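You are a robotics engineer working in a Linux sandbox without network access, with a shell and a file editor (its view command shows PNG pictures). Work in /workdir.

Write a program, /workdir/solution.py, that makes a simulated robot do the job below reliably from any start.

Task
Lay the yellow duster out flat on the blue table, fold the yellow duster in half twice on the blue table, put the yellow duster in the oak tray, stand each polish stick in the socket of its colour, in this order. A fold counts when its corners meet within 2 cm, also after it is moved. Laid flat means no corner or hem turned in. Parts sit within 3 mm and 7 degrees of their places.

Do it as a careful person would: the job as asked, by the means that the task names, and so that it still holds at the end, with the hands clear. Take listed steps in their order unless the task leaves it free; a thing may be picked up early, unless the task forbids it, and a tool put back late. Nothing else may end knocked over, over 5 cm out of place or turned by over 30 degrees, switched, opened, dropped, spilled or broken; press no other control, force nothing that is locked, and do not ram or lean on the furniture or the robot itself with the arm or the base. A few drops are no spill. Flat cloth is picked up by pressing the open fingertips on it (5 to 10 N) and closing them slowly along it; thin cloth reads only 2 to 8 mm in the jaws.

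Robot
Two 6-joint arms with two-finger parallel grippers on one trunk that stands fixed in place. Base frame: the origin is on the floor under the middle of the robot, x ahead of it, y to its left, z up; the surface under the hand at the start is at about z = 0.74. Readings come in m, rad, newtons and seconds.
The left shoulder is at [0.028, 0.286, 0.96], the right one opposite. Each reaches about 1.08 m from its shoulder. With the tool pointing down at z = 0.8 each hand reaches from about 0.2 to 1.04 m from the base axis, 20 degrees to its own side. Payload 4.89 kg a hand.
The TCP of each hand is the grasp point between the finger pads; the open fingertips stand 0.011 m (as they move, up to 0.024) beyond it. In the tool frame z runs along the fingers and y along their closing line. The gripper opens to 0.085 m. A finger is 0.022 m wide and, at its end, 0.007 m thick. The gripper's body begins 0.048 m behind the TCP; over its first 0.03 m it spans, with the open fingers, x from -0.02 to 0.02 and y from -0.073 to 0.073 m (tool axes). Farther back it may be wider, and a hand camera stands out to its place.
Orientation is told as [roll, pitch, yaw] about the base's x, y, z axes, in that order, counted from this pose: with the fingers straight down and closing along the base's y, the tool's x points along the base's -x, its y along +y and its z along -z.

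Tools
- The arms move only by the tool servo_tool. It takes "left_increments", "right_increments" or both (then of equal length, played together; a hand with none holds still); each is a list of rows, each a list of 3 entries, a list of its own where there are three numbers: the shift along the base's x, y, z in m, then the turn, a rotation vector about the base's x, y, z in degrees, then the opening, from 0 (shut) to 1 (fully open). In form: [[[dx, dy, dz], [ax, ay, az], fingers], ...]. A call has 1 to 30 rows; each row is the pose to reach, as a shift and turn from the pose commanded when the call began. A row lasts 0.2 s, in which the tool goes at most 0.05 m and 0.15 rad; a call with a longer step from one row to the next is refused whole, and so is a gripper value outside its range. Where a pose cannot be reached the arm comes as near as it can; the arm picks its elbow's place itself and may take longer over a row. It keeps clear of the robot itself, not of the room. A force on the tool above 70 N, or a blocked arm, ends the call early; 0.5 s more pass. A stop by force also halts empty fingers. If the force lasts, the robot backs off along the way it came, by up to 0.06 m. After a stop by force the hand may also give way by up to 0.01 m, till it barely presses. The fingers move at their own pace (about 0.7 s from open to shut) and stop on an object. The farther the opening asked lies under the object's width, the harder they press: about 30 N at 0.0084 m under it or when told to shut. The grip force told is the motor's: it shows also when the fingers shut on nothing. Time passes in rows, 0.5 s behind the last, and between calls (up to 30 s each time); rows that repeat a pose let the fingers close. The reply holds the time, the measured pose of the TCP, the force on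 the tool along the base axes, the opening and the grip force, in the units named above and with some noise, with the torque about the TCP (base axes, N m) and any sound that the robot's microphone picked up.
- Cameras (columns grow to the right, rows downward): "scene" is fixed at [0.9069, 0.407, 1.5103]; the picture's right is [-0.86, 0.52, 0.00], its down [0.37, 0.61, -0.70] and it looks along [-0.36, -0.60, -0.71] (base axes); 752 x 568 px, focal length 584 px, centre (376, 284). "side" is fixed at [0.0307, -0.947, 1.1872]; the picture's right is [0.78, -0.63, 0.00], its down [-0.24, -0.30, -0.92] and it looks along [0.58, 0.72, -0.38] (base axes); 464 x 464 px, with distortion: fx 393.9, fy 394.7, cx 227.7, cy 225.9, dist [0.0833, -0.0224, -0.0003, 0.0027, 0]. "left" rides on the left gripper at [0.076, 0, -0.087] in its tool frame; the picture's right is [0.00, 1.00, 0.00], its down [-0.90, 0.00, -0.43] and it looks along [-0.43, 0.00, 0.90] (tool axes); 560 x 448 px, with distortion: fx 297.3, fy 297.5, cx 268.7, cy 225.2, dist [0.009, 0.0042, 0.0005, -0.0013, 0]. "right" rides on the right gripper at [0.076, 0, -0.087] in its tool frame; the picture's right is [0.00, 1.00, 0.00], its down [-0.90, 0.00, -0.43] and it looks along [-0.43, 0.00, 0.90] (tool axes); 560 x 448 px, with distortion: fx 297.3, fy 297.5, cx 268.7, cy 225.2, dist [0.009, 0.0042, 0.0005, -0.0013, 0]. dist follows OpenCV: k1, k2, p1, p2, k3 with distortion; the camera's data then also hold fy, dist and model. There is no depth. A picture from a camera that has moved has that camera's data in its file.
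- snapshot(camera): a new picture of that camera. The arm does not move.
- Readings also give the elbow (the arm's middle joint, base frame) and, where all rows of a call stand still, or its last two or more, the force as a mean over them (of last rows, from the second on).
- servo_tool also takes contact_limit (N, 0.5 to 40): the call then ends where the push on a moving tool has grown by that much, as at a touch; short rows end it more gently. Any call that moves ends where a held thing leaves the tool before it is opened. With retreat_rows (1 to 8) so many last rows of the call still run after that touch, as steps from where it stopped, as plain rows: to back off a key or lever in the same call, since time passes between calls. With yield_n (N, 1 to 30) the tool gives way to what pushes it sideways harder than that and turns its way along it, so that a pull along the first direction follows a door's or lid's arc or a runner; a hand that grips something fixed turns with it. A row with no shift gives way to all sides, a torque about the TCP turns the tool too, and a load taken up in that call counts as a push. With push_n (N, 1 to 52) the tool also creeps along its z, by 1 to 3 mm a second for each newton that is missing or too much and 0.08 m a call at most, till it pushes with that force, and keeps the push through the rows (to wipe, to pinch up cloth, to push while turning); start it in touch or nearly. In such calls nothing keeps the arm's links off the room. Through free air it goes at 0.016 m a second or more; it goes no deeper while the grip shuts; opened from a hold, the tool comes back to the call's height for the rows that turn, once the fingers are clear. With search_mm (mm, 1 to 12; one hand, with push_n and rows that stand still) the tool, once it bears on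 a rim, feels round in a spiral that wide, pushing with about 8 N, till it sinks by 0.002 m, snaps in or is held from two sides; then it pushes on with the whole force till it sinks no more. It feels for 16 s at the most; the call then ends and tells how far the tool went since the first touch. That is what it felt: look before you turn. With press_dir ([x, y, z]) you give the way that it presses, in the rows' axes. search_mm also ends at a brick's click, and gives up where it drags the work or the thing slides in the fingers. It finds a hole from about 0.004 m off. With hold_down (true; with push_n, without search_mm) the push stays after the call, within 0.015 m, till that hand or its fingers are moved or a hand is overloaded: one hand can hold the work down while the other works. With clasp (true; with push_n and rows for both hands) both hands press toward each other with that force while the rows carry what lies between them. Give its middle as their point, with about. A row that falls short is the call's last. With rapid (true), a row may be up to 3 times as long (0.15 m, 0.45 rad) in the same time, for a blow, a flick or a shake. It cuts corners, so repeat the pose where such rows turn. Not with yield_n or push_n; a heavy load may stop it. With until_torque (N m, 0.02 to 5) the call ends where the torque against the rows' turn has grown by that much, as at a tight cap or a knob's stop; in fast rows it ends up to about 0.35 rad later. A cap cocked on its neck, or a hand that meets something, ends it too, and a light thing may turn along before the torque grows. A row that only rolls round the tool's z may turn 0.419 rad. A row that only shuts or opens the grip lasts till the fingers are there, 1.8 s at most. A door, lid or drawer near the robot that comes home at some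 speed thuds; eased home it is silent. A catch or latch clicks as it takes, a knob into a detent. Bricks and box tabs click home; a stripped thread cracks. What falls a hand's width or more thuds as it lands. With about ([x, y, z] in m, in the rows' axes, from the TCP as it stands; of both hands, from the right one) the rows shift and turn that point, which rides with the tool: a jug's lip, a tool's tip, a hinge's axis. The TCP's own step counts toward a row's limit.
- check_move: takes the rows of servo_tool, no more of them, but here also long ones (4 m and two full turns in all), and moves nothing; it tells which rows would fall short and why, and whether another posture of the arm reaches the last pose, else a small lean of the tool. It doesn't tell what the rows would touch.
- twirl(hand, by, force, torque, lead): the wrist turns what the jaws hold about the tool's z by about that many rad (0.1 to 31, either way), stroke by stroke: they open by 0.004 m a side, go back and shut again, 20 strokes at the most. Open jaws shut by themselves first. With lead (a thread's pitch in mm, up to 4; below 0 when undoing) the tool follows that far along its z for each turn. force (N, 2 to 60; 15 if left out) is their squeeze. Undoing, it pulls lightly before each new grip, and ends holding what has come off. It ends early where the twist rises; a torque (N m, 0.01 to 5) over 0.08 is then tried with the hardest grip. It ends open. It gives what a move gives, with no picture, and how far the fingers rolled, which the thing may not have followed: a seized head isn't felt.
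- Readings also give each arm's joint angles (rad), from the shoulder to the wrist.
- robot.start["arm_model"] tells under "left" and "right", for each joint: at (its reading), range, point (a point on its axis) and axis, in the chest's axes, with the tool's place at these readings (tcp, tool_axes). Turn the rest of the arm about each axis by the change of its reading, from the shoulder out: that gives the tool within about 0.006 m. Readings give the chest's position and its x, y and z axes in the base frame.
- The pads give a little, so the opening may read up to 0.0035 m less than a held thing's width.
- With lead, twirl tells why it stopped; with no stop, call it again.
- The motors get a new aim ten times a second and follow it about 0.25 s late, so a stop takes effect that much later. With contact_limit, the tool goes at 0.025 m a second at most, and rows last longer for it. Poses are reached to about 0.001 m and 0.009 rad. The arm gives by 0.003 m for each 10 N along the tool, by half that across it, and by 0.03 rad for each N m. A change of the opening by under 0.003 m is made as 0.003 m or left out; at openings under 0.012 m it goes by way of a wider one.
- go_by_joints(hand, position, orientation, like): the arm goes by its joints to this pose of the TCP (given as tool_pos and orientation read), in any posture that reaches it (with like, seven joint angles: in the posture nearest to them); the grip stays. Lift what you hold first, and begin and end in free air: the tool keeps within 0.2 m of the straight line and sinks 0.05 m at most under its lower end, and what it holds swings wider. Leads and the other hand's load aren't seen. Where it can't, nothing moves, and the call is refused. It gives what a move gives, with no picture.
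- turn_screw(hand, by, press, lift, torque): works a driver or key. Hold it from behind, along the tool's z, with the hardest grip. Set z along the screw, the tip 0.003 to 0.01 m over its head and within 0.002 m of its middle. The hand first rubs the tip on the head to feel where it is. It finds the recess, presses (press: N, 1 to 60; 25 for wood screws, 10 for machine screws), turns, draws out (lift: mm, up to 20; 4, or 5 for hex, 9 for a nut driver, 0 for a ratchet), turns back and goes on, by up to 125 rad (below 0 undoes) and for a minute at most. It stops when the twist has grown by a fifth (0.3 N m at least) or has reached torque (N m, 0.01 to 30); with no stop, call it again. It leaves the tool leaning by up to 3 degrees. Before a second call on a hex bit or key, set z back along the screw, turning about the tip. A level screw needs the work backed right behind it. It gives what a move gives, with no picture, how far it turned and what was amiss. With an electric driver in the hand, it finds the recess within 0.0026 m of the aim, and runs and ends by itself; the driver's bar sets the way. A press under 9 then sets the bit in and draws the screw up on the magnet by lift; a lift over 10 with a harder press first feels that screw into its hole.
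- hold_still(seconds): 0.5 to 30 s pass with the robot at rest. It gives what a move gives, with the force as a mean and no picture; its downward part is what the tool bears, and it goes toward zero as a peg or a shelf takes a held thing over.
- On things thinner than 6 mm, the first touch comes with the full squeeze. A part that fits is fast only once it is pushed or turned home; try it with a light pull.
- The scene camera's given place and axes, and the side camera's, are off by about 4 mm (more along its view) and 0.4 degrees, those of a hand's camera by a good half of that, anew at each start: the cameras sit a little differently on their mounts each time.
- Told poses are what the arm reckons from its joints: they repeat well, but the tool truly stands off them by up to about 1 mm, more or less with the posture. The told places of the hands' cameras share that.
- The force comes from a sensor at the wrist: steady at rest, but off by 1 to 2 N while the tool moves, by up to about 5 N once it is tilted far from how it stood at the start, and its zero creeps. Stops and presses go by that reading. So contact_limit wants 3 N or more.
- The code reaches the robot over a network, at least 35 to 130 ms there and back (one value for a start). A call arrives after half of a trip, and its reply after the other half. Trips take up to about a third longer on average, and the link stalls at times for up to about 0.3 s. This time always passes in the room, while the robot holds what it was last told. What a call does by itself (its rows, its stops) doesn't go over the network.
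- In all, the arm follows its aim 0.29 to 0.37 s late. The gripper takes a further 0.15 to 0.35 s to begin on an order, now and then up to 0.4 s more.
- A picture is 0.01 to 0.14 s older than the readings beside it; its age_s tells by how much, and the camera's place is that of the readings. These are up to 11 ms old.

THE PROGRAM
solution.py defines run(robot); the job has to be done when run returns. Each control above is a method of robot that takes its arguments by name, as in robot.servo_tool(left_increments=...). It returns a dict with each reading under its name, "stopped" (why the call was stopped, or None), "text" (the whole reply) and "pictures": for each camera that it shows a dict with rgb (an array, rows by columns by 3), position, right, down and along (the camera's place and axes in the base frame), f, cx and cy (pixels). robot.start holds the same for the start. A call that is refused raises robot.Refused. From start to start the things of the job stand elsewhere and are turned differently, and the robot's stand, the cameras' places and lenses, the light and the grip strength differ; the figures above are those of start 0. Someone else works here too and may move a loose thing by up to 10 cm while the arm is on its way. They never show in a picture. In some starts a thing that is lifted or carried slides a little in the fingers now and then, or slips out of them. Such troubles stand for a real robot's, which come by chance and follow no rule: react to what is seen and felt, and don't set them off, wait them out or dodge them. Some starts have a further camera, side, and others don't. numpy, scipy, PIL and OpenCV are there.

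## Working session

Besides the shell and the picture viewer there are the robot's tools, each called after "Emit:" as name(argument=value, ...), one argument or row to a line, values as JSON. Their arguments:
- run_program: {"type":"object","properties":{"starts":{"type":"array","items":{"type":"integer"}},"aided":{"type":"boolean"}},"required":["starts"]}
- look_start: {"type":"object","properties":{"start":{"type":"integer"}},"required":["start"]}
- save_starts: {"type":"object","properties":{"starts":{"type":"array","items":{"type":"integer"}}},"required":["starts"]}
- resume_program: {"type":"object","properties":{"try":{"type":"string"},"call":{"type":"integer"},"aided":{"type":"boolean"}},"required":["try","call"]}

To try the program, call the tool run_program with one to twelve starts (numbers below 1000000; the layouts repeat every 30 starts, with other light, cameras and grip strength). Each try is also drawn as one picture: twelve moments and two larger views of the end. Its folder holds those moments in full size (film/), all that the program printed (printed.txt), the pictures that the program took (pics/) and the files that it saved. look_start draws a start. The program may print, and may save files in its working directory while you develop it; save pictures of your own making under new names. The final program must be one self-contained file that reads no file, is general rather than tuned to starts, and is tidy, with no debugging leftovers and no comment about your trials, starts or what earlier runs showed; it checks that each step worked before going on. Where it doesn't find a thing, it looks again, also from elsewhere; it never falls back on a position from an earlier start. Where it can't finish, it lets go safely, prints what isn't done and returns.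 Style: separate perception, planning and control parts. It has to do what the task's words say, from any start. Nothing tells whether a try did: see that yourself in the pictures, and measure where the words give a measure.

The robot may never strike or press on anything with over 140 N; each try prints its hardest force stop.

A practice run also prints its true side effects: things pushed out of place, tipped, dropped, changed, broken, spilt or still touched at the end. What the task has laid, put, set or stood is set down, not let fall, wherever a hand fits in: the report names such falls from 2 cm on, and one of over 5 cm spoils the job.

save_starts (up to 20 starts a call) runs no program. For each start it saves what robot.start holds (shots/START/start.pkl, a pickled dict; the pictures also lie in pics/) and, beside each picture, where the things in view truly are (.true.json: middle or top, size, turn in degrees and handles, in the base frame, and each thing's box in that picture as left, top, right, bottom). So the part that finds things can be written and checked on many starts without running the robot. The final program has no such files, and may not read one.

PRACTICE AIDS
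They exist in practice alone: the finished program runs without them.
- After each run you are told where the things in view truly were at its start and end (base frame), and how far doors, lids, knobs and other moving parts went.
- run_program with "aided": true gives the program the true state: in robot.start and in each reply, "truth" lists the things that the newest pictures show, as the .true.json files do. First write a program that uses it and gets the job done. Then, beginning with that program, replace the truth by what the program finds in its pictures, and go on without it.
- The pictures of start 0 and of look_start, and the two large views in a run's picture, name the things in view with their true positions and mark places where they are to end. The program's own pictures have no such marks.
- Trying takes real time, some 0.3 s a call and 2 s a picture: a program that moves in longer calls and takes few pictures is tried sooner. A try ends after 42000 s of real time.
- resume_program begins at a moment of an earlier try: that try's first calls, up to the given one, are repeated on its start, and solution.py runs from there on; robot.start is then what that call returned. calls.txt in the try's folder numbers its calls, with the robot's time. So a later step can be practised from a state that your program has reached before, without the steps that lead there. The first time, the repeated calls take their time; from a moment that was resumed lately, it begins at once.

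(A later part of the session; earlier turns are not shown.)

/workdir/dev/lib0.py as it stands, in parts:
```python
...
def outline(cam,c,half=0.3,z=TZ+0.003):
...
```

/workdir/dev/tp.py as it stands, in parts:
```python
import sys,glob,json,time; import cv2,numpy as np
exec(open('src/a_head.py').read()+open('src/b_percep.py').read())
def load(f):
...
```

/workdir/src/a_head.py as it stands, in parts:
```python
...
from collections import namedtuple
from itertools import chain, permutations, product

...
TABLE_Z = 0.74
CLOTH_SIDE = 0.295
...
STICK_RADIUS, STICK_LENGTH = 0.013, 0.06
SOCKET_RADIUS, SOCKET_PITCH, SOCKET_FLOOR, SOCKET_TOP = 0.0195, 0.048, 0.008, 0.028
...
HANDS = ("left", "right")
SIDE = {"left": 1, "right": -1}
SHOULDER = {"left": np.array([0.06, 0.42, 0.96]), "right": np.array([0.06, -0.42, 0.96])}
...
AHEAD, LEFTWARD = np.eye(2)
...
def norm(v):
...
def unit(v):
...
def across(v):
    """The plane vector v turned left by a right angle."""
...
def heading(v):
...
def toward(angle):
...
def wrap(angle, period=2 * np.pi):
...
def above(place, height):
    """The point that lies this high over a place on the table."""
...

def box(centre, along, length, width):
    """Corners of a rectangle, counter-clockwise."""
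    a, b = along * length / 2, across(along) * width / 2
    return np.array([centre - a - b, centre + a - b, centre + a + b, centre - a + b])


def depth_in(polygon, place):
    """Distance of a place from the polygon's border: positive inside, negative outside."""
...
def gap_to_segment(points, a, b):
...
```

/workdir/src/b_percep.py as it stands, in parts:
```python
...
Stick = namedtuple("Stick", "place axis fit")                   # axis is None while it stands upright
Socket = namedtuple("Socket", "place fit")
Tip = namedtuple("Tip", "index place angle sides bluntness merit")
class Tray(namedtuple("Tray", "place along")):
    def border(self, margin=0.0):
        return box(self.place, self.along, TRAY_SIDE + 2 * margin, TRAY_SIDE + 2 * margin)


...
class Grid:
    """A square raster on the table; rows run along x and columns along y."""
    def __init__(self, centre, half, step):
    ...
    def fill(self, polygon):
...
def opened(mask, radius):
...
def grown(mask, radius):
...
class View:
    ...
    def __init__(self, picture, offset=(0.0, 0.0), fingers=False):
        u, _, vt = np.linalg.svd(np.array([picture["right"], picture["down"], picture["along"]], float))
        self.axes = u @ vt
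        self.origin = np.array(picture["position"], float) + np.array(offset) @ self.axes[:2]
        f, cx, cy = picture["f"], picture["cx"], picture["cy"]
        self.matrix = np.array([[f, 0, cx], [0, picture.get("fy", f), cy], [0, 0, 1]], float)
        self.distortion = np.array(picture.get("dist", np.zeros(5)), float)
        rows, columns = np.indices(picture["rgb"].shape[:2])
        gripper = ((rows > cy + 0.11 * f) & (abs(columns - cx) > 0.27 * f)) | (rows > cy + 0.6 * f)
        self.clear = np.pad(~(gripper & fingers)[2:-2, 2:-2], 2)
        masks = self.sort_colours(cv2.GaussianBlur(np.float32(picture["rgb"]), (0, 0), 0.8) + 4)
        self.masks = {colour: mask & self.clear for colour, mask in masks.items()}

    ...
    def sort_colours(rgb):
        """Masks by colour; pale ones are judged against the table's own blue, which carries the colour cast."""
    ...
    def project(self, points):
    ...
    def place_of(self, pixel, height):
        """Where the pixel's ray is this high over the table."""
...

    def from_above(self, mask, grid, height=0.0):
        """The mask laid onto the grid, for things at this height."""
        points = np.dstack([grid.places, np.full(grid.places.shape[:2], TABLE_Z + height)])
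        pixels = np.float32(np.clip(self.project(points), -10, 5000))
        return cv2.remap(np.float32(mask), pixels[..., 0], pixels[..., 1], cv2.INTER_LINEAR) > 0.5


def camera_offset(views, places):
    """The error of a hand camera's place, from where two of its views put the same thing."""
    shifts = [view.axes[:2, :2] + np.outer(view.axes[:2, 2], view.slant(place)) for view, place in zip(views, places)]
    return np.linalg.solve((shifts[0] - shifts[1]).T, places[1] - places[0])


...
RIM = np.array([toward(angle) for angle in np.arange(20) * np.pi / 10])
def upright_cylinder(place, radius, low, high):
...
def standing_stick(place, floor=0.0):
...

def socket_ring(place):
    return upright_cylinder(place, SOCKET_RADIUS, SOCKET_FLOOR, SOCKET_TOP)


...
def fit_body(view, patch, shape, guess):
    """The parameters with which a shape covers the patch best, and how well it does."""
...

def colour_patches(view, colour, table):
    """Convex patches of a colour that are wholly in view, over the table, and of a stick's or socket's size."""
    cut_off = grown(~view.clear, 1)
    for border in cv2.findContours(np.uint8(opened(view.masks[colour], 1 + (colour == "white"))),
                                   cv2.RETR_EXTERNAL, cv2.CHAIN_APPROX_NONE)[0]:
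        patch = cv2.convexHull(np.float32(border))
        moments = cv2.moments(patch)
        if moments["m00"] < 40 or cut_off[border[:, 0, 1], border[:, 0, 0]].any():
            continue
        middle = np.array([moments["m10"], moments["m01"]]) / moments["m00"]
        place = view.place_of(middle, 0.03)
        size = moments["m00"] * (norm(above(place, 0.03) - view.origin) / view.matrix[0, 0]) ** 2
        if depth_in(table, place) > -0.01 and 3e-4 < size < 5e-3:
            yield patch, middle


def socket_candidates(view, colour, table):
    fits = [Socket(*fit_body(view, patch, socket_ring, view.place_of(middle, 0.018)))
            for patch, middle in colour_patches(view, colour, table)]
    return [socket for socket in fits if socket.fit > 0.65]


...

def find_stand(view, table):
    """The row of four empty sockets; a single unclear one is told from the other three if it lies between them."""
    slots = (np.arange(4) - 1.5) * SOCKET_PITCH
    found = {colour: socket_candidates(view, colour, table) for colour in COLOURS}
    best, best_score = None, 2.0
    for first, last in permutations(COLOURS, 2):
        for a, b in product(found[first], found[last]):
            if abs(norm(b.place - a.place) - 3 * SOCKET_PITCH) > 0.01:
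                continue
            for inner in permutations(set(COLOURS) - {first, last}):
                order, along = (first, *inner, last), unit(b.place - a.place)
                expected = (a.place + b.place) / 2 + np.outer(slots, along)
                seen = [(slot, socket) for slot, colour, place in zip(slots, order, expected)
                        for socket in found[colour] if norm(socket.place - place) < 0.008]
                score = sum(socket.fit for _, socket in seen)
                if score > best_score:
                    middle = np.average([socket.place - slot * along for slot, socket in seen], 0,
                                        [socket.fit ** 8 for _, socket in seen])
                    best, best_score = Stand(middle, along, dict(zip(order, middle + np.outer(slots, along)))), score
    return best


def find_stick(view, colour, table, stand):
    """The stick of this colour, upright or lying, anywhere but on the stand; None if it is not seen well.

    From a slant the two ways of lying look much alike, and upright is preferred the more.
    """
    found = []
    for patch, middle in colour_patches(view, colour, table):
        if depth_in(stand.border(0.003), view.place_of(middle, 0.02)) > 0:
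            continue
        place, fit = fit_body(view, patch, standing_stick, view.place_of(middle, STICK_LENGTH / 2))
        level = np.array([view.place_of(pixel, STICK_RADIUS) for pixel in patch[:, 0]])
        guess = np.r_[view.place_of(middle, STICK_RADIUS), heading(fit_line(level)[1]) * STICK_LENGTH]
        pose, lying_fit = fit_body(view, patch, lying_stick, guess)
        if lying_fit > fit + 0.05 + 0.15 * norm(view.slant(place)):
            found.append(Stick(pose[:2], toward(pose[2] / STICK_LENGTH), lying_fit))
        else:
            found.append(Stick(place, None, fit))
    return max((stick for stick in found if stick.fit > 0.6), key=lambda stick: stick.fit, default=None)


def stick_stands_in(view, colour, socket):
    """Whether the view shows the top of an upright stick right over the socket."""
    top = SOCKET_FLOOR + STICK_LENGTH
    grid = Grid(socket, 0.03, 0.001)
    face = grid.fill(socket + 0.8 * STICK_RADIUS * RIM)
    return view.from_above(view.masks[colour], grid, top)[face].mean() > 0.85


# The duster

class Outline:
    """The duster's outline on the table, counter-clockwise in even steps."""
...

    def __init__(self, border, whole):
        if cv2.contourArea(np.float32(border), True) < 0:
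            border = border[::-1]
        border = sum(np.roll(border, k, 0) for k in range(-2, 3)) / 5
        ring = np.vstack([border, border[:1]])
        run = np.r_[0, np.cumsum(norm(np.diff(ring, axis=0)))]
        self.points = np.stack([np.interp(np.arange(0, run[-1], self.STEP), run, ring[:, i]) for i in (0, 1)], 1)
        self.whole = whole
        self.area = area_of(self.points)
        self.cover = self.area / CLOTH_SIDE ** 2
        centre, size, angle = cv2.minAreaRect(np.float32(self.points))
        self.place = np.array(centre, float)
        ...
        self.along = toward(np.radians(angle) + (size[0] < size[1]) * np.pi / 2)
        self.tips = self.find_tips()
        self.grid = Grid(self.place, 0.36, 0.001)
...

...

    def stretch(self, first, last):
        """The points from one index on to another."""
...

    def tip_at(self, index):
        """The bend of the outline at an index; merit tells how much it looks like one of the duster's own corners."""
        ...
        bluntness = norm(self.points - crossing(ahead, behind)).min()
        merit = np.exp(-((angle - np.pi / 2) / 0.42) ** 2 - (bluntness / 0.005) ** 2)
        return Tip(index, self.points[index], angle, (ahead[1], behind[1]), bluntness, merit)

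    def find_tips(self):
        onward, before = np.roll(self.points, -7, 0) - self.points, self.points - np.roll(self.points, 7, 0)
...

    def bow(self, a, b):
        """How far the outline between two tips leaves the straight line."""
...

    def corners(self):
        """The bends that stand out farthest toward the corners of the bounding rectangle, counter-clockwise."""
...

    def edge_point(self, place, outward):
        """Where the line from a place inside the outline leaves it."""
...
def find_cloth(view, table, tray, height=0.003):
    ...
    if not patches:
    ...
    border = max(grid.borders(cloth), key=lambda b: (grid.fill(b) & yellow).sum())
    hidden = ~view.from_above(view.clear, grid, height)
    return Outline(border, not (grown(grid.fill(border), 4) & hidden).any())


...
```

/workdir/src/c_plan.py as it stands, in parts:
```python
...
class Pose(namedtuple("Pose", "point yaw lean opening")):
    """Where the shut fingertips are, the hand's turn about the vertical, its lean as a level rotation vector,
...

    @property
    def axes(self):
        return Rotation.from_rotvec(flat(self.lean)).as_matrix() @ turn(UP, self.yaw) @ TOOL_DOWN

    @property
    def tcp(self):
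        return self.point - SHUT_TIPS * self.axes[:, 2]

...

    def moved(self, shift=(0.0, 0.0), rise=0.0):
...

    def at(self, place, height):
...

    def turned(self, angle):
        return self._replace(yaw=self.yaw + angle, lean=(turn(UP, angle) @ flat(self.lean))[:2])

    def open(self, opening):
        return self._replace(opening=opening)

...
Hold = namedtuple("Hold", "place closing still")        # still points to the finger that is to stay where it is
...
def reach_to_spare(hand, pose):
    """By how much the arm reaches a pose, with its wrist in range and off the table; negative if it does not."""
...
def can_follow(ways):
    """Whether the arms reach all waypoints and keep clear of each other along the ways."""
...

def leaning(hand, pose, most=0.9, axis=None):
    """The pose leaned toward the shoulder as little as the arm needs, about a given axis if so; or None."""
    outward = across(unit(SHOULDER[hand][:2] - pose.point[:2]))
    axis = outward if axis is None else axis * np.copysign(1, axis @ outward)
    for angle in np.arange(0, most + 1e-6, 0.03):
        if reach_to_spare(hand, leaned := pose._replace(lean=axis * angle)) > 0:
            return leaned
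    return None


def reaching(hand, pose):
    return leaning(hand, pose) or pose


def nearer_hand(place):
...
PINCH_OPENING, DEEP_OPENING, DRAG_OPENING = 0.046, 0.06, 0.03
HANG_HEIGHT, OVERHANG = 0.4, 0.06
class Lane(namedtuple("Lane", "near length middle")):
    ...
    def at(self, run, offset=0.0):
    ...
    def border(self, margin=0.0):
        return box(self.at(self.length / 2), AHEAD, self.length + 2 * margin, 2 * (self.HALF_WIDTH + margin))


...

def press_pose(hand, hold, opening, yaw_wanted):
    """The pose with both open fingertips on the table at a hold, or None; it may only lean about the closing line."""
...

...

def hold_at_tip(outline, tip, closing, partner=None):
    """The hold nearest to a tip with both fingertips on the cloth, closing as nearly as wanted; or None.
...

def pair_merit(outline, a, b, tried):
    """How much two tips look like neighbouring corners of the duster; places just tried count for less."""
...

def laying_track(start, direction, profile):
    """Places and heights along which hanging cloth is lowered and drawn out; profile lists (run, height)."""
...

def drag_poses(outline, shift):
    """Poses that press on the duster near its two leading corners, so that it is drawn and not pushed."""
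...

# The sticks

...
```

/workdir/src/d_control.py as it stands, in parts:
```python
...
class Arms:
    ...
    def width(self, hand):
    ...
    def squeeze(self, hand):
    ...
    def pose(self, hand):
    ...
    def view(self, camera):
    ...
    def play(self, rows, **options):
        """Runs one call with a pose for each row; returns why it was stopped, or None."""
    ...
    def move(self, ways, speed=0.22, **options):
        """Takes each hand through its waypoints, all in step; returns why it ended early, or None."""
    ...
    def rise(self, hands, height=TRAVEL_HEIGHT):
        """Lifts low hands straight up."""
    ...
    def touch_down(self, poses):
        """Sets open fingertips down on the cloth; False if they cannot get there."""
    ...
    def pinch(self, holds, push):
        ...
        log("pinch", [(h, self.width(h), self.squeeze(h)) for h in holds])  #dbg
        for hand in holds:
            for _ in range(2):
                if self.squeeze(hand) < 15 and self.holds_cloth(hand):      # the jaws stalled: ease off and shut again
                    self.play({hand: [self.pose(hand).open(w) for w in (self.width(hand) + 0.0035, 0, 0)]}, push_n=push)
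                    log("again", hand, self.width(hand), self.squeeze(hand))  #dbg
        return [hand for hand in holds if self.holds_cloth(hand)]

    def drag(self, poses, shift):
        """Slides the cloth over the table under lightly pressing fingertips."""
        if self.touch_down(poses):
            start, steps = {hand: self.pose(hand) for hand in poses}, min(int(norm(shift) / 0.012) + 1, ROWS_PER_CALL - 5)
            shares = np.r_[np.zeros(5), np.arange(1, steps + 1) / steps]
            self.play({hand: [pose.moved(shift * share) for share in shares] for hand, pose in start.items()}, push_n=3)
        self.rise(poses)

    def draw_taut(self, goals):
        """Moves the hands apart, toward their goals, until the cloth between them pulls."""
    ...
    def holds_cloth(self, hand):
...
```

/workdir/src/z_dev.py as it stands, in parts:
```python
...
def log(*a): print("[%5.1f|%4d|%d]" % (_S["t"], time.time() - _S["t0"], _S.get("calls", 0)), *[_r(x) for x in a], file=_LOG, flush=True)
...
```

```bash
cd /workdir && cp -r src src_v2 && python3 - <<'EOF'
import re
def sub(path, old, new):
    s = open(path).read(); assert s.count(old) == 1, (path, old[:60], s.count(old)); open(path, 'w').write(s.replace(old, new))
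def between(path, a, b, new):
    s = open(path).read(); i = s.index(a); j = s.index(b, i) if b else len(s); open(path, 'w').write(s[:i] + new + s[j:])

H='src/a_head.py'
sub(H, '''def box(centre''', '''def turned(v, angle):
    """The plane vector v turned left by an angle."""
    return v * np.cos(angle) + across(v) * np.sin(angle)


def box(centre''')
sub(H, 'from itertools import chain, permutations, product', 'from itertools import permutations, product')

P='src/b_percep.py'
sub(P, 'Socket = namedtuple("Socket", "place fit")', 'Socket = namedtuple("Socket", "place fit filled")')
sub(P, '''        masks = self.sort_colours(''', '''        self.shade = np.log(np.float32(picture["rgb"][..., :2]).sum(-1) + 8)
        masks = self.sort_colours(''')
between(P, '    def from_above(self, mask', '\n\ndef camera_offset', '''    def on_grid(self, image, grid, height):
        """An image of this view laid onto the grid, for things at this height."""
        points = np.dstack([grid.places, np.full(grid.places.shape[:2], TABLE_Z + height)])
        pixels = np.float32(np.clip(self.project(points), -10, 5000))
        return cv2.remap(np.float32(image), pixels[..., 0], pixels[..., 1], cv2.INTER_LINEAR)

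    def from_above(self, mask, grid, height=0.0):
        return self.on_grid(mask, grid, height) > 0.5

    def silhouette(self, points):
        """The mask of the pixels that a convex body covers."""
        hull = cv2.convexHull(np.int32(np.clip(np.round(self.project(points)), -5000, 5000)))
        return cv2.fillConvexPoly(np.zeros(self.clear.shape, np.uint8), hull, 1) > 0
''')
sub(P, '''def socket_ring(place):
    return upright_cylinder(place, SOCKET_RADIUS, SOCKET_FLOOR, SOCKET_TOP)
''', '''def socket_ring(place, margin=0.0):
    return upright_cylinder(place, SOCKET_RADIUS + margin, SOCKET_FLOOR, SOCKET_TOP)


def filled_socket(place):
    return np.vstack([socket_ring(place), standing_stick(place, SOCKET_FLOOR)])
''')
sub(P, '''def colour_patches(view, colour, table):
    """Convex patches of a colour that are wholly in view, over the table, and of a stick's or socket's size."""
    cut_off = grown(~view.clear, 1)
    for border in cv2.findContours(np.uint8(opened(view.masks[colour], 1 + (colour == "white"))),
                                   cv2.RETR_EXTERNAL, cv2.CHAIN_APPROX_NONE)[0]:''', '''def colour_patches(view, colour, table, within=True):
    """Convex patches of a colour that are wholly in view, over the table, and of a stick's or socket's size."""
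    cut_off = grown(~view.clear, 1)
    for border in cv2.findContours(np.uint8(opened(view.masks[colour] & within, 1 + (colour == "white"))),
                                   cv2.RETR_EXTERNAL, cv2.CHAIN_APPROX_NONE)[0]:''')
between(P, 'def socket_candidates', 'def find_stand', '''def shows_stick_top(view, colour, place):
    """Whether the view shows the top of a stick that stands in a socket at this place."""
    grid = Grid(place, 0.02, 0.001)
    top = view.from_above(view.masks[colour], grid, SOCKET_FLOOR + STICK_LENGTH)
    return top[grid.fill(place + 0.8 * STICK_RADIUS * RIM)].mean() > 0.9


def socket_candidates(view, colour, table):
    found = []
    for patch, middle in colour_patches(view, colour, table):
        place, fit = fit_body(view, patch, filled_socket, view.place_of(middle, 0.03))
        if fit > 0.8 and shows_stick_top(view, colour, place):
            found.append(Socket(place, fit, True))
        else:
            found.append(Socket(*fit_body(view, patch, socket_ring, view.place_of(middle, 0.018)), False))
    return [socket for socket in found if socket.fit > 0.65]


def find_socket(view, colour, table):
    """The socket of this colour, empty or with its stick; or None."""
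    good = [socket for socket in socket_candidates(view, colour, table) if socket.fit > 0.8]
    return max(good, key=lambda socket: socket.fit, default=None)


''')
sub(P, '''    for patch, middle in colour_patches(view, colour, table):
        if depth_in(stand.border(0.003), view.place_of(middle, 0.02)) > 0:
            continue
''', '''    for patch, middle in colour_patches(view, colour, table, ~view.silhouette(socket_ring(stand.sockets[colour], 0.004))):
''')
sub(P, '''    return max((stick for stick in found if stick.fit > 0.6), key=lambda stick: stick.fit, default=None)
''', '''    good = [stick for stick in found if stick.fit > 0.6 and depth_in(stand.border(), stick.place) < 0]
    return max(good, key=lambda stick: stick.fit, default=None)
''')
between(P, 'def stick_stands_in', '# The duster', '')
sub(P, '''    def __init__(self, border, whole):
''', '''    def __init__(self, border, view, height):
''')
sub(P, '''        self.whole = whole
''', '')
between(P, '        self.tips = self.find_tips()', '    def stretch', '''        self.grid = Grid(self.place, 0.3, 0.001)
        inside = self.grid.fill(self.points)
        self.whole = view.from_above(view.clear, self.grid, height)[grown(inside, 4)].all()
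        self.depths = cv2.distanceTransform(np.uint8(inside), cv2.DIST_L2, 5) * self.grid.step
        self.inner = self.depths > 0.004
        shade, weight = view.on_grid(view.shade, self.grid, height), np.float32(self.inner)
        fine, coarse = (cv2.GaussianBlur(shade * weight, (0, 0), blur) / (cv2.GaussianBlur(weight, (0, 0), blur) + 1e-4)
                        for blur in (1.5, 6))
        self.wrinkles = abs(fine - coarse)
        self.tips = self.find_tips()

    def depth(self, places):
        """How far these places lie inside the outline."""
        cells = np.clip(np.int32(np.round((places - self.grid.start) / self.grid.step)), 0, len(self.depths) - 1)
        return self.depths[cells[..., 0], cells[..., 1]]

    def roughness(self, a, b, reach):
        """How wrinkled the cloth looks near the line from a to b; smooth cloth gives less than 1."""
        near = gap_to_segment(self.grid.places[self.inner][::7], a, b) < reach
        return self.wrinkles[self.inner][::7][near].mean() / 0.013 if near.any() else 3.0

''')
between(P, '        merit = np.exp(-((angle', '    def find_tips', '''        place = self.points[index]
        doubt = self.roughness(place, place, 0.06) * np.exp(2 * abs(angle - np.pi / 2)) * (1 + (bluntness / 0.006) ** 2)
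        return Tip(index, place, angle, (ahead[1], behind[1]), bluntness, 1 / (1 + 0.7 * doubt))

''')
between(P, '    def bow(self', '    def corners', '''    def bow(self, first, last):
        """How far the outline between two indices leaves the straight line."""
        points = self.stretch(first, last)
        return gap_to_segment(points, points[0], points[-1]).max()

    def hem_end(self, tip, sense):
        """Where the straight hem ends that leaves a tip counter-clockwise (sense 1) or clockwise (-1)."""
        steps = 10
        while steps * self.STEP < CLOTH_SIDE and self.bow(*(tip.index, tip.index + sense * steps)[::sense]) < 0.008:
            steps += 2
        return self.tip_at((tip.index + sense * (steps - 4)) % len(self.points))

''')
sub(P, '''    hidden = ~view.from_above(view.clear, grid, height)
    return Outline(border, not (grown(grid.fill(border), 4) & hidden).any())
''', '''    return Outline(border, view, height)
''')

C='src/c_plan.py'
between(C, '    def turned(self, angle):', '    def open(self', '')
between(C, 'def leaning(', 'def reaching', '''def leaning(hand, pose, most=0.9, axis=None):
    """The pose leaned toward the shoulder, or away, as little as the arm needs, about a given axis if so; or None."""
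    axis = across(unit(SHOULDER[hand][:2] - pose.point[:2])) if axis is None else axis
    for angle in sorted(np.arange(-most, most + 1e-6, 0.03), key=abs):
        if reach_to_spare(hand, leaned := pose._replace(lean=pose.lean + axis * angle)) > 0:
            return leaned
    return None


''')
between(C, 'def press_pose(', 'def hold_at_tip', '''def splay(offset):
    """The lean that keeps a hand's wrist off its partner's; offset leads from their middle to the hand."""
    return across(unit(offset)) * 4 * max(0, 0.1 - norm(offset))


def press_poses(holds, opening, yaws):
    """Poses with both open fingertips on the table at each hold, or None; they may only lean about the closing line."""
    middle, poses = np.mean([hold.place for hold in holds.values()], 0), {}
    for hand, hold in holds.items():
        yaw = yaws[hand] + wrap(heading(hold.closing) - np.pi / 2 - yaws[hand], np.pi)
        lean = hold.closing * (splay(hold.place - middle) @ hold.closing)
        poses[hand] = leaning(hand, Pose(above(hold.place, 0), yaw, lean, opening), 0.6, hold.closing)
    feasible = None not in poses.values() and can_follow({hand: [pose] * 2 for hand, pose in poses.items()})
    return poses if feasible else None


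def carry_pose(hand, middle, offset, height, yaw):
    return reaching(hand, Pose(above(middle + offset, height), yaw, splay(offset), 0))


def cameras_out(facing):
    """The yaws of two hands side by side that close along the heading which they face."""
    return {hand: facing - SIDE[hand] * np.pi / 2 for hand in HANDS}


def facing_of(left, right):
    """The heading that two hands at these places face."""
    return wrap(heading(left - right) - np.pi / 2)


''')
between(C, 'def pair_merit(', 'def laying_track', '''def pair_merit(outline, a, b, missed):
    """How much two tips look like the ends of one of the duster's hems; places where a pinch missed count for less."""
    span = norm(a.place - b.place)
    straight = np.exp(-(outline.bow(a.index, b.index) / 0.022) ** 2)
    hem = straight * min(span / CLOTH_SIDE, 1) / (1 + 0.3 * outline.roughness(a.place, b.place, 0.04) ** 2)
    merit = 0.6 * a.merit * b.merit + 0.15 * (a.merit + b.merit) + hem * (0.15 + max(a.merit, b.merit)) + 0.3 * span
    misses = sum(any(norm(tip.place - place) < 0.04 for place in missed) for tip in (a, b))
    return merit - 0.3 * misses - 8 * max(0, span - CLOTH_SIDE - 0.02)


def hem_pairs(outline, missed):
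    """Pairs of tips for the right and the left hand, the most promising first."""
    pairs = [(a, b) for a, b in permutations(outline.tips, 2)
             if len(outline.stretch(a.index, b.index)) <= len(outline.points) / 2]
    for tip, sense in product(outline.tips, (1, -1)):
        if tip.merit > 0.35:
            pairs.append((tip, outline.hem_end(tip, sense))[::sense])

    def rank(pair):
        awkward = abs(facing_of(pair[1].place, pair[0].place)) > 1.4
        return awkward * (0.06 if outline.cover > 0.45 else 0.2) - pair_merit(outline, *pair, missed)

    return sorted((pair for pair in pairs if norm(pair[0].place - pair[1].place) > 0.13), key=rank)[:12]


def clear_of(place, obstacles, margin):
    return all(depth_in(border, place) < -margin for border in obstacles)


def swing_ways(start, place, height, facing, yaws):
    """Ways that lift the cloth and bring it over a place; two hands turn about their middle to face a heading."""
    places = {hand: pose.point[:2] for hand, pose in start.items()}
    middle = np.mean(list(places.values()), 0)
    angle = facing - facing_of(**places) if len(start) == 2 else 0
    return {hand: [carry_pose(hand, middle + (place - middle) * share, turned(places[hand] - middle, angle * share),
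                              min(height, 0.3 + share), pose.yaw + (yaws[hand] - pose.yaw) * share)
                   for share in (0, 1 / 3, 2 / 3, 1)] for hand, pose in start.items()}


def track_ways(track, span, facing, yaws):
    """Ways along a track of places and heights for one hand, or for two that are a span apart."""
    return {hand: [carry_pose(hand, place, across(toward(facing)) * SIDE[hand] * span / 2, height, yaw)
                   for place, height in track] for hand, yaw in yaws.items()}


Lift = namedtuple("Lift", "holds poses")


def pair_lift(outline, right, left, lane):
    """The lift by two tips, or None if the arms cannot do it.

    The fingers close across the hem and the same face stays up: turning it over would leave the hem folded in.
    """
    closing = across(unit(left.place - right.place))
    holds = {"left": hold_at_tip(outline, left, closing, right.place),
             "right": hold_at_tip(outline, right, closing, left.place)}
    if None in holds.values() or abs(facing := facing_of(holds["left"].place, holds["right"].place)) > 1.75:
        return None
    poses = press_poses(holds, PINCH_OPENING, cameras_out(facing))
    if poses is None:
        return None
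    shut = {hand: pose.moved(holds[hand].still * PINCH_OPENING / 2).open(0) for hand, pose in poses.items()}
    ways = swing_ways(shut, lane.at(0.05), HANG_HEIGHT, 0, cameras_out(0))
    return Lift(holds, poses) if can_follow({hand: [poses[hand], shut[hand], *ways[hand]] for hand in HANDS}) else None


def one_hand_lifts(outline, missed):
    """The ways of lifting the duster by one tip, the most promising first, and at last by its middle."""
    tips = sorted(outline.tips, key=lambda tip: any(norm(tip.place - place) < 0.04 for place in missed) - tip.merit)
    holds = [hold_at_tip(outline, tip, side) for tip in tips for side in tip.sides]
    for hold in filter(None, holds + [Hold(outline.place, closing, np.zeros(2)) for closing in (LEFTWARD, AHEAD)]):
        hand = nearer_hand(hold.place)
        if poses := press_poses({hand: hold}, PINCH_OPENING, {hand: 0}):
            yield Lift({hand: hold}, poses)


''')
between(C, 'def drag_poses(', '# The sticks', '''def drag_ways(spots, centre, shift, angle):
    """Ways for hands that press on spots of the duster, shift it and turn it about a centre; None if they cannot."""
    middle = np.mean(list(spots.values()), 0)
    facing = facing_of(**spots) if len(spots) == 2 else 0
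    ways = {hand: [carry_pose(hand, centre + shift * share + turned(middle - centre, angle * share),
                              turned(spot - middle, angle * share), 0, facing + angle * share).open(DRAG_OPENING)
                   for share in np.linspace(0, 1, 2 + int(abs(angle) / 0.3))] for hand, spot in spots.items()}
    return ways if can_follow(ways) else None


def plan_slide(outline, shift):
    """Ways that press on the duster near its two leading corners, so that it is drawn and not pushed; or None."""
    direction = unit(shift)
    inner = outline.points + unit(outline.place - outline.points) * 0.05
    right, left = sorted((inner[np.argmax(inner @ (direction + side * across(direction)))] for side in (1, -1)),
                         key=LEFTWARD.dot)
    middle = (left + right) / 2
    return (drag_ways({"left": left, "right": right}, middle, shift, 0)
            or drag_ways({nearer_hand(middle): middle}, middle, shift, 0))


def plan_turn(outline, angle, goal, has_room):
    """Ways for two pressing hands that bring the duster to a goal and turn it by as much of an angle as they can."""
    options = []
    for facing in np.linspace(-1.2, 1.2, 13):
        line = outline.place + np.outer(np.arange(0.16, -0.16, -0.005), across(toward(facing)))
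        line = [spot for spot in line[outline.depth(line) > 0.027] if has_room(spot)]
        if line and (span := norm(line[0] - line[-1])) > 0.13:
            part = np.clip(angle, -1.2 - facing, 1.2 - facing)
            options.append((max(abs(angle - part), 0.5) - 3 * span, {"left": line[0], "right": line[-1]}, part))
    for share in (1, 0.7):
        for _, spots, part in sorted(options, key=lambda option: option[0])[:5]:
            useful = abs(part) >= min(abs(angle), 0.8)
            if useful and (ways := drag_ways(spots, outline.place, goal - outline.place, part * share)):
                return ways
    return None


FOLD_HEIGHT, FOLD_SLANT = 0.155, 0.8
FOLD_PROFILE = [(-0.126, FOLD_HEIGHT), (-0.106, 0.105), (0.004, 0.03), (0.074, 0.012), (0.074, 0.008)]
TRAY_PROFILE = [(-0.14, FOLD_HEIGHT), (-0.1, 0.14), (-0.04, 0.12), (0.0, 0.085), (0.04, 0.04), (0.066, 0.02), (0.066, 0.014)]


def crease_holds(outline):
    """Holds at both ends of the next crease: across a strip, or as nearly across the lane as a square allows."""
    corners = np.array([corner.place for corner in outline.corners()])
    middles = (corners + np.roll(corners, -1, 0)) / 2
    lines = middles - np.roll(middles, 2, 0)
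    k = max((k for k in range(4) if norm(lines[k]) < 1.3 * norm(lines).min()), key=lambda k: lines[k][1])
    centre, line = middles[k] - lines[k] / 2, unit(lines[k])
    return {hand: Hold(outline.edge_point(centre, line * SIDE[hand]) - line * SIDE[hand] * 0.016, across(line), np.zeros(2))
            for hand in HANDS}


def fold_track(lane, facing):
    return laying_track(lane.home, toward(facing), FOLD_PROFILE)


def first_fold_facing(lane):
    """The heading along which the first fold is laid: aslant, so that both hands can then take the second crease."""
    for facing in (FOLD_SLANT, -FOLD_SLANT):
        second = facing - np.copysign(np.pi / 2, facing)
        if (can_follow(track_ways(fold_track(lane, facing), CLOTH_SIDE - 0.032, facing, cameras_out(facing)))
                and can_follow(track_ways([(lane.home, 0)] * 2, CLOTH_SIDE / 2 - 0.032, second, cameras_out(second)))):
            return facing
    return 0.0


''')
sub(C, '''    def border(self, margin=0.0):
        return box(self.at(self.length''', '''    @property
    def home(self):
        """Where the duster is turned and folded."""
        return self.at(self.length / 2)

    def border(self, margin=0.0):
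        return box(self.at(self.length''')
sub(C, 'box(self.at(self.length / 2), AHEAD', 'box(self.home, AHEAD')

D='src/d_control.py'
between(D, '        for hand in holds:\n            for _ in range(2):', '    def draw_taut', '''        for hand in holds:
            for _ in range(4):
                if self.squeeze(hand) < 15 and self.holds_cloth(hand):      # the jaws stalled: ease off and shut again
                    self.play({hand: [self.pose(hand).open(w) for w in (self.width(hand) + 0.0035, 0, 0)]}, push_n=push)
                    log("again", hand, self.width(hand), self.squeeze(hand))  #dbg
        return [hand for hand in holds if self.holds_cloth(hand) and self.squeeze(hand) > 9]

    def drag(self, ways):
        """Slides the cloth over the table under lightly pressing fingertips."""
        if self.touch_down({hand: way[0] for hand, way in ways.items()}):
            self.move({hand: [pose.at(pose.point, self.pose(hand).point[2] - TABLE_Z) for pose in way[:1] * 4 + way]
                       for hand, way in ways.items()}, 0.075, push_n=3)
        self.rise(ways)

''')
EOF
grep -n "def move" -A14 src/d_control.py | head -5; grep -B3 -A3 SHORT runs/028_start0/log.txt runs/028_start10/log.txt | cut -c1-220
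```

```text
73:    def move(self, ways, speed=0.22, **options):
74-        """Takes each hand through its waypoints, all in step; returns why it ended early, or None."""
75-        while next(iter(ways.values())):
76-            rows, passed = self.next_rows(ways, speed)
77-            if stopped := self.play(rows, **options):
runs/028_start0/log.txt-[ 51.6|  94|33] STOP row 10 (left hand): the held thing left the tool
runs/028_start0/log.txt-[ 56.6| 103|38] stick red [[0.736, 0.157], [0.995, -0.103], 0.954] [[0.739, 0.16, 0.753], 90]
runs/028_start0/log.txt-[ 63.7| 115|41] grasp left 0.026 29.8
runs/028_start0/log.txt:[ 67.5| 124|42] SHORT [['left', [0.727, 0.158, 0.846], [0.718, 0.149, 0.794]]]
runs/028_start0/log.txt-[ 71.4| 134|43] set down [0.2, 1.126, 1.287]
runs/028_start0/log.txt-[ 76.4| 143|47] stick red [[0.722, 0.151], None, 0.971] None
runs/028_start0/log.txt-[ 76.4| 144|47] shift red left [[0.722, 0.151, 0.773], 0.0, [0.0, -0.0], 0.046] [0.545, 0.255] 0.078
--
runs/028_start10/log.txt-[186.7| 556|83] pinch [['right', 0.003, 9.5], ['left', 0.004, 14.4]]
runs/028_start10/log.txt-[188.5| 577|84] again right 0.002 41.3
runs/028_start10/log.txt-[195.1| 635|86] span 0.194 [[0.003, -2.0], [0.002, 1.8]]
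runs/028_start10/log.txt:[210.0| 757|91] SHORT [['left', [0.986, 0.158, 0.804], [0.988, 0.157, 0.85]], ['right', [0.988, -0.037, 0.817], [0.987, -0.037, 0.85]]]
runs/028_start10/log.txt:[211.2| 759|92] SHORT [['left', [0.984, 0.157, 0.827], [0.986, 0.158, 0.85]], ['right', [0.987, -0.037, 0.85], [0.988, -0.037, 0.85]]]
runs/028_start10/log.txt-[217.2| 770|95] CLOTH pic21 cover 0.65 rect 257 x 243 fill 0.90 whole 1 sides [209, 250, 225, 253] diag [330, 334] blunt [3, 3, 3, 2] ang [89, 85, 94, 75]
runs/028_start10/log.txt-[217.2| 770|95]    true open 0.66 top 32 gaps [230, 285, 217, 212, 319, 198] z [1, 1, 20, 3]
runs/028_start10/log.txt-[217.2| 770|95] LIFT over {'left': [[0.791, 0.158], -0.047, 0.0], 'right': [[0.782, -0.026], -0.047, 0.0]}
```

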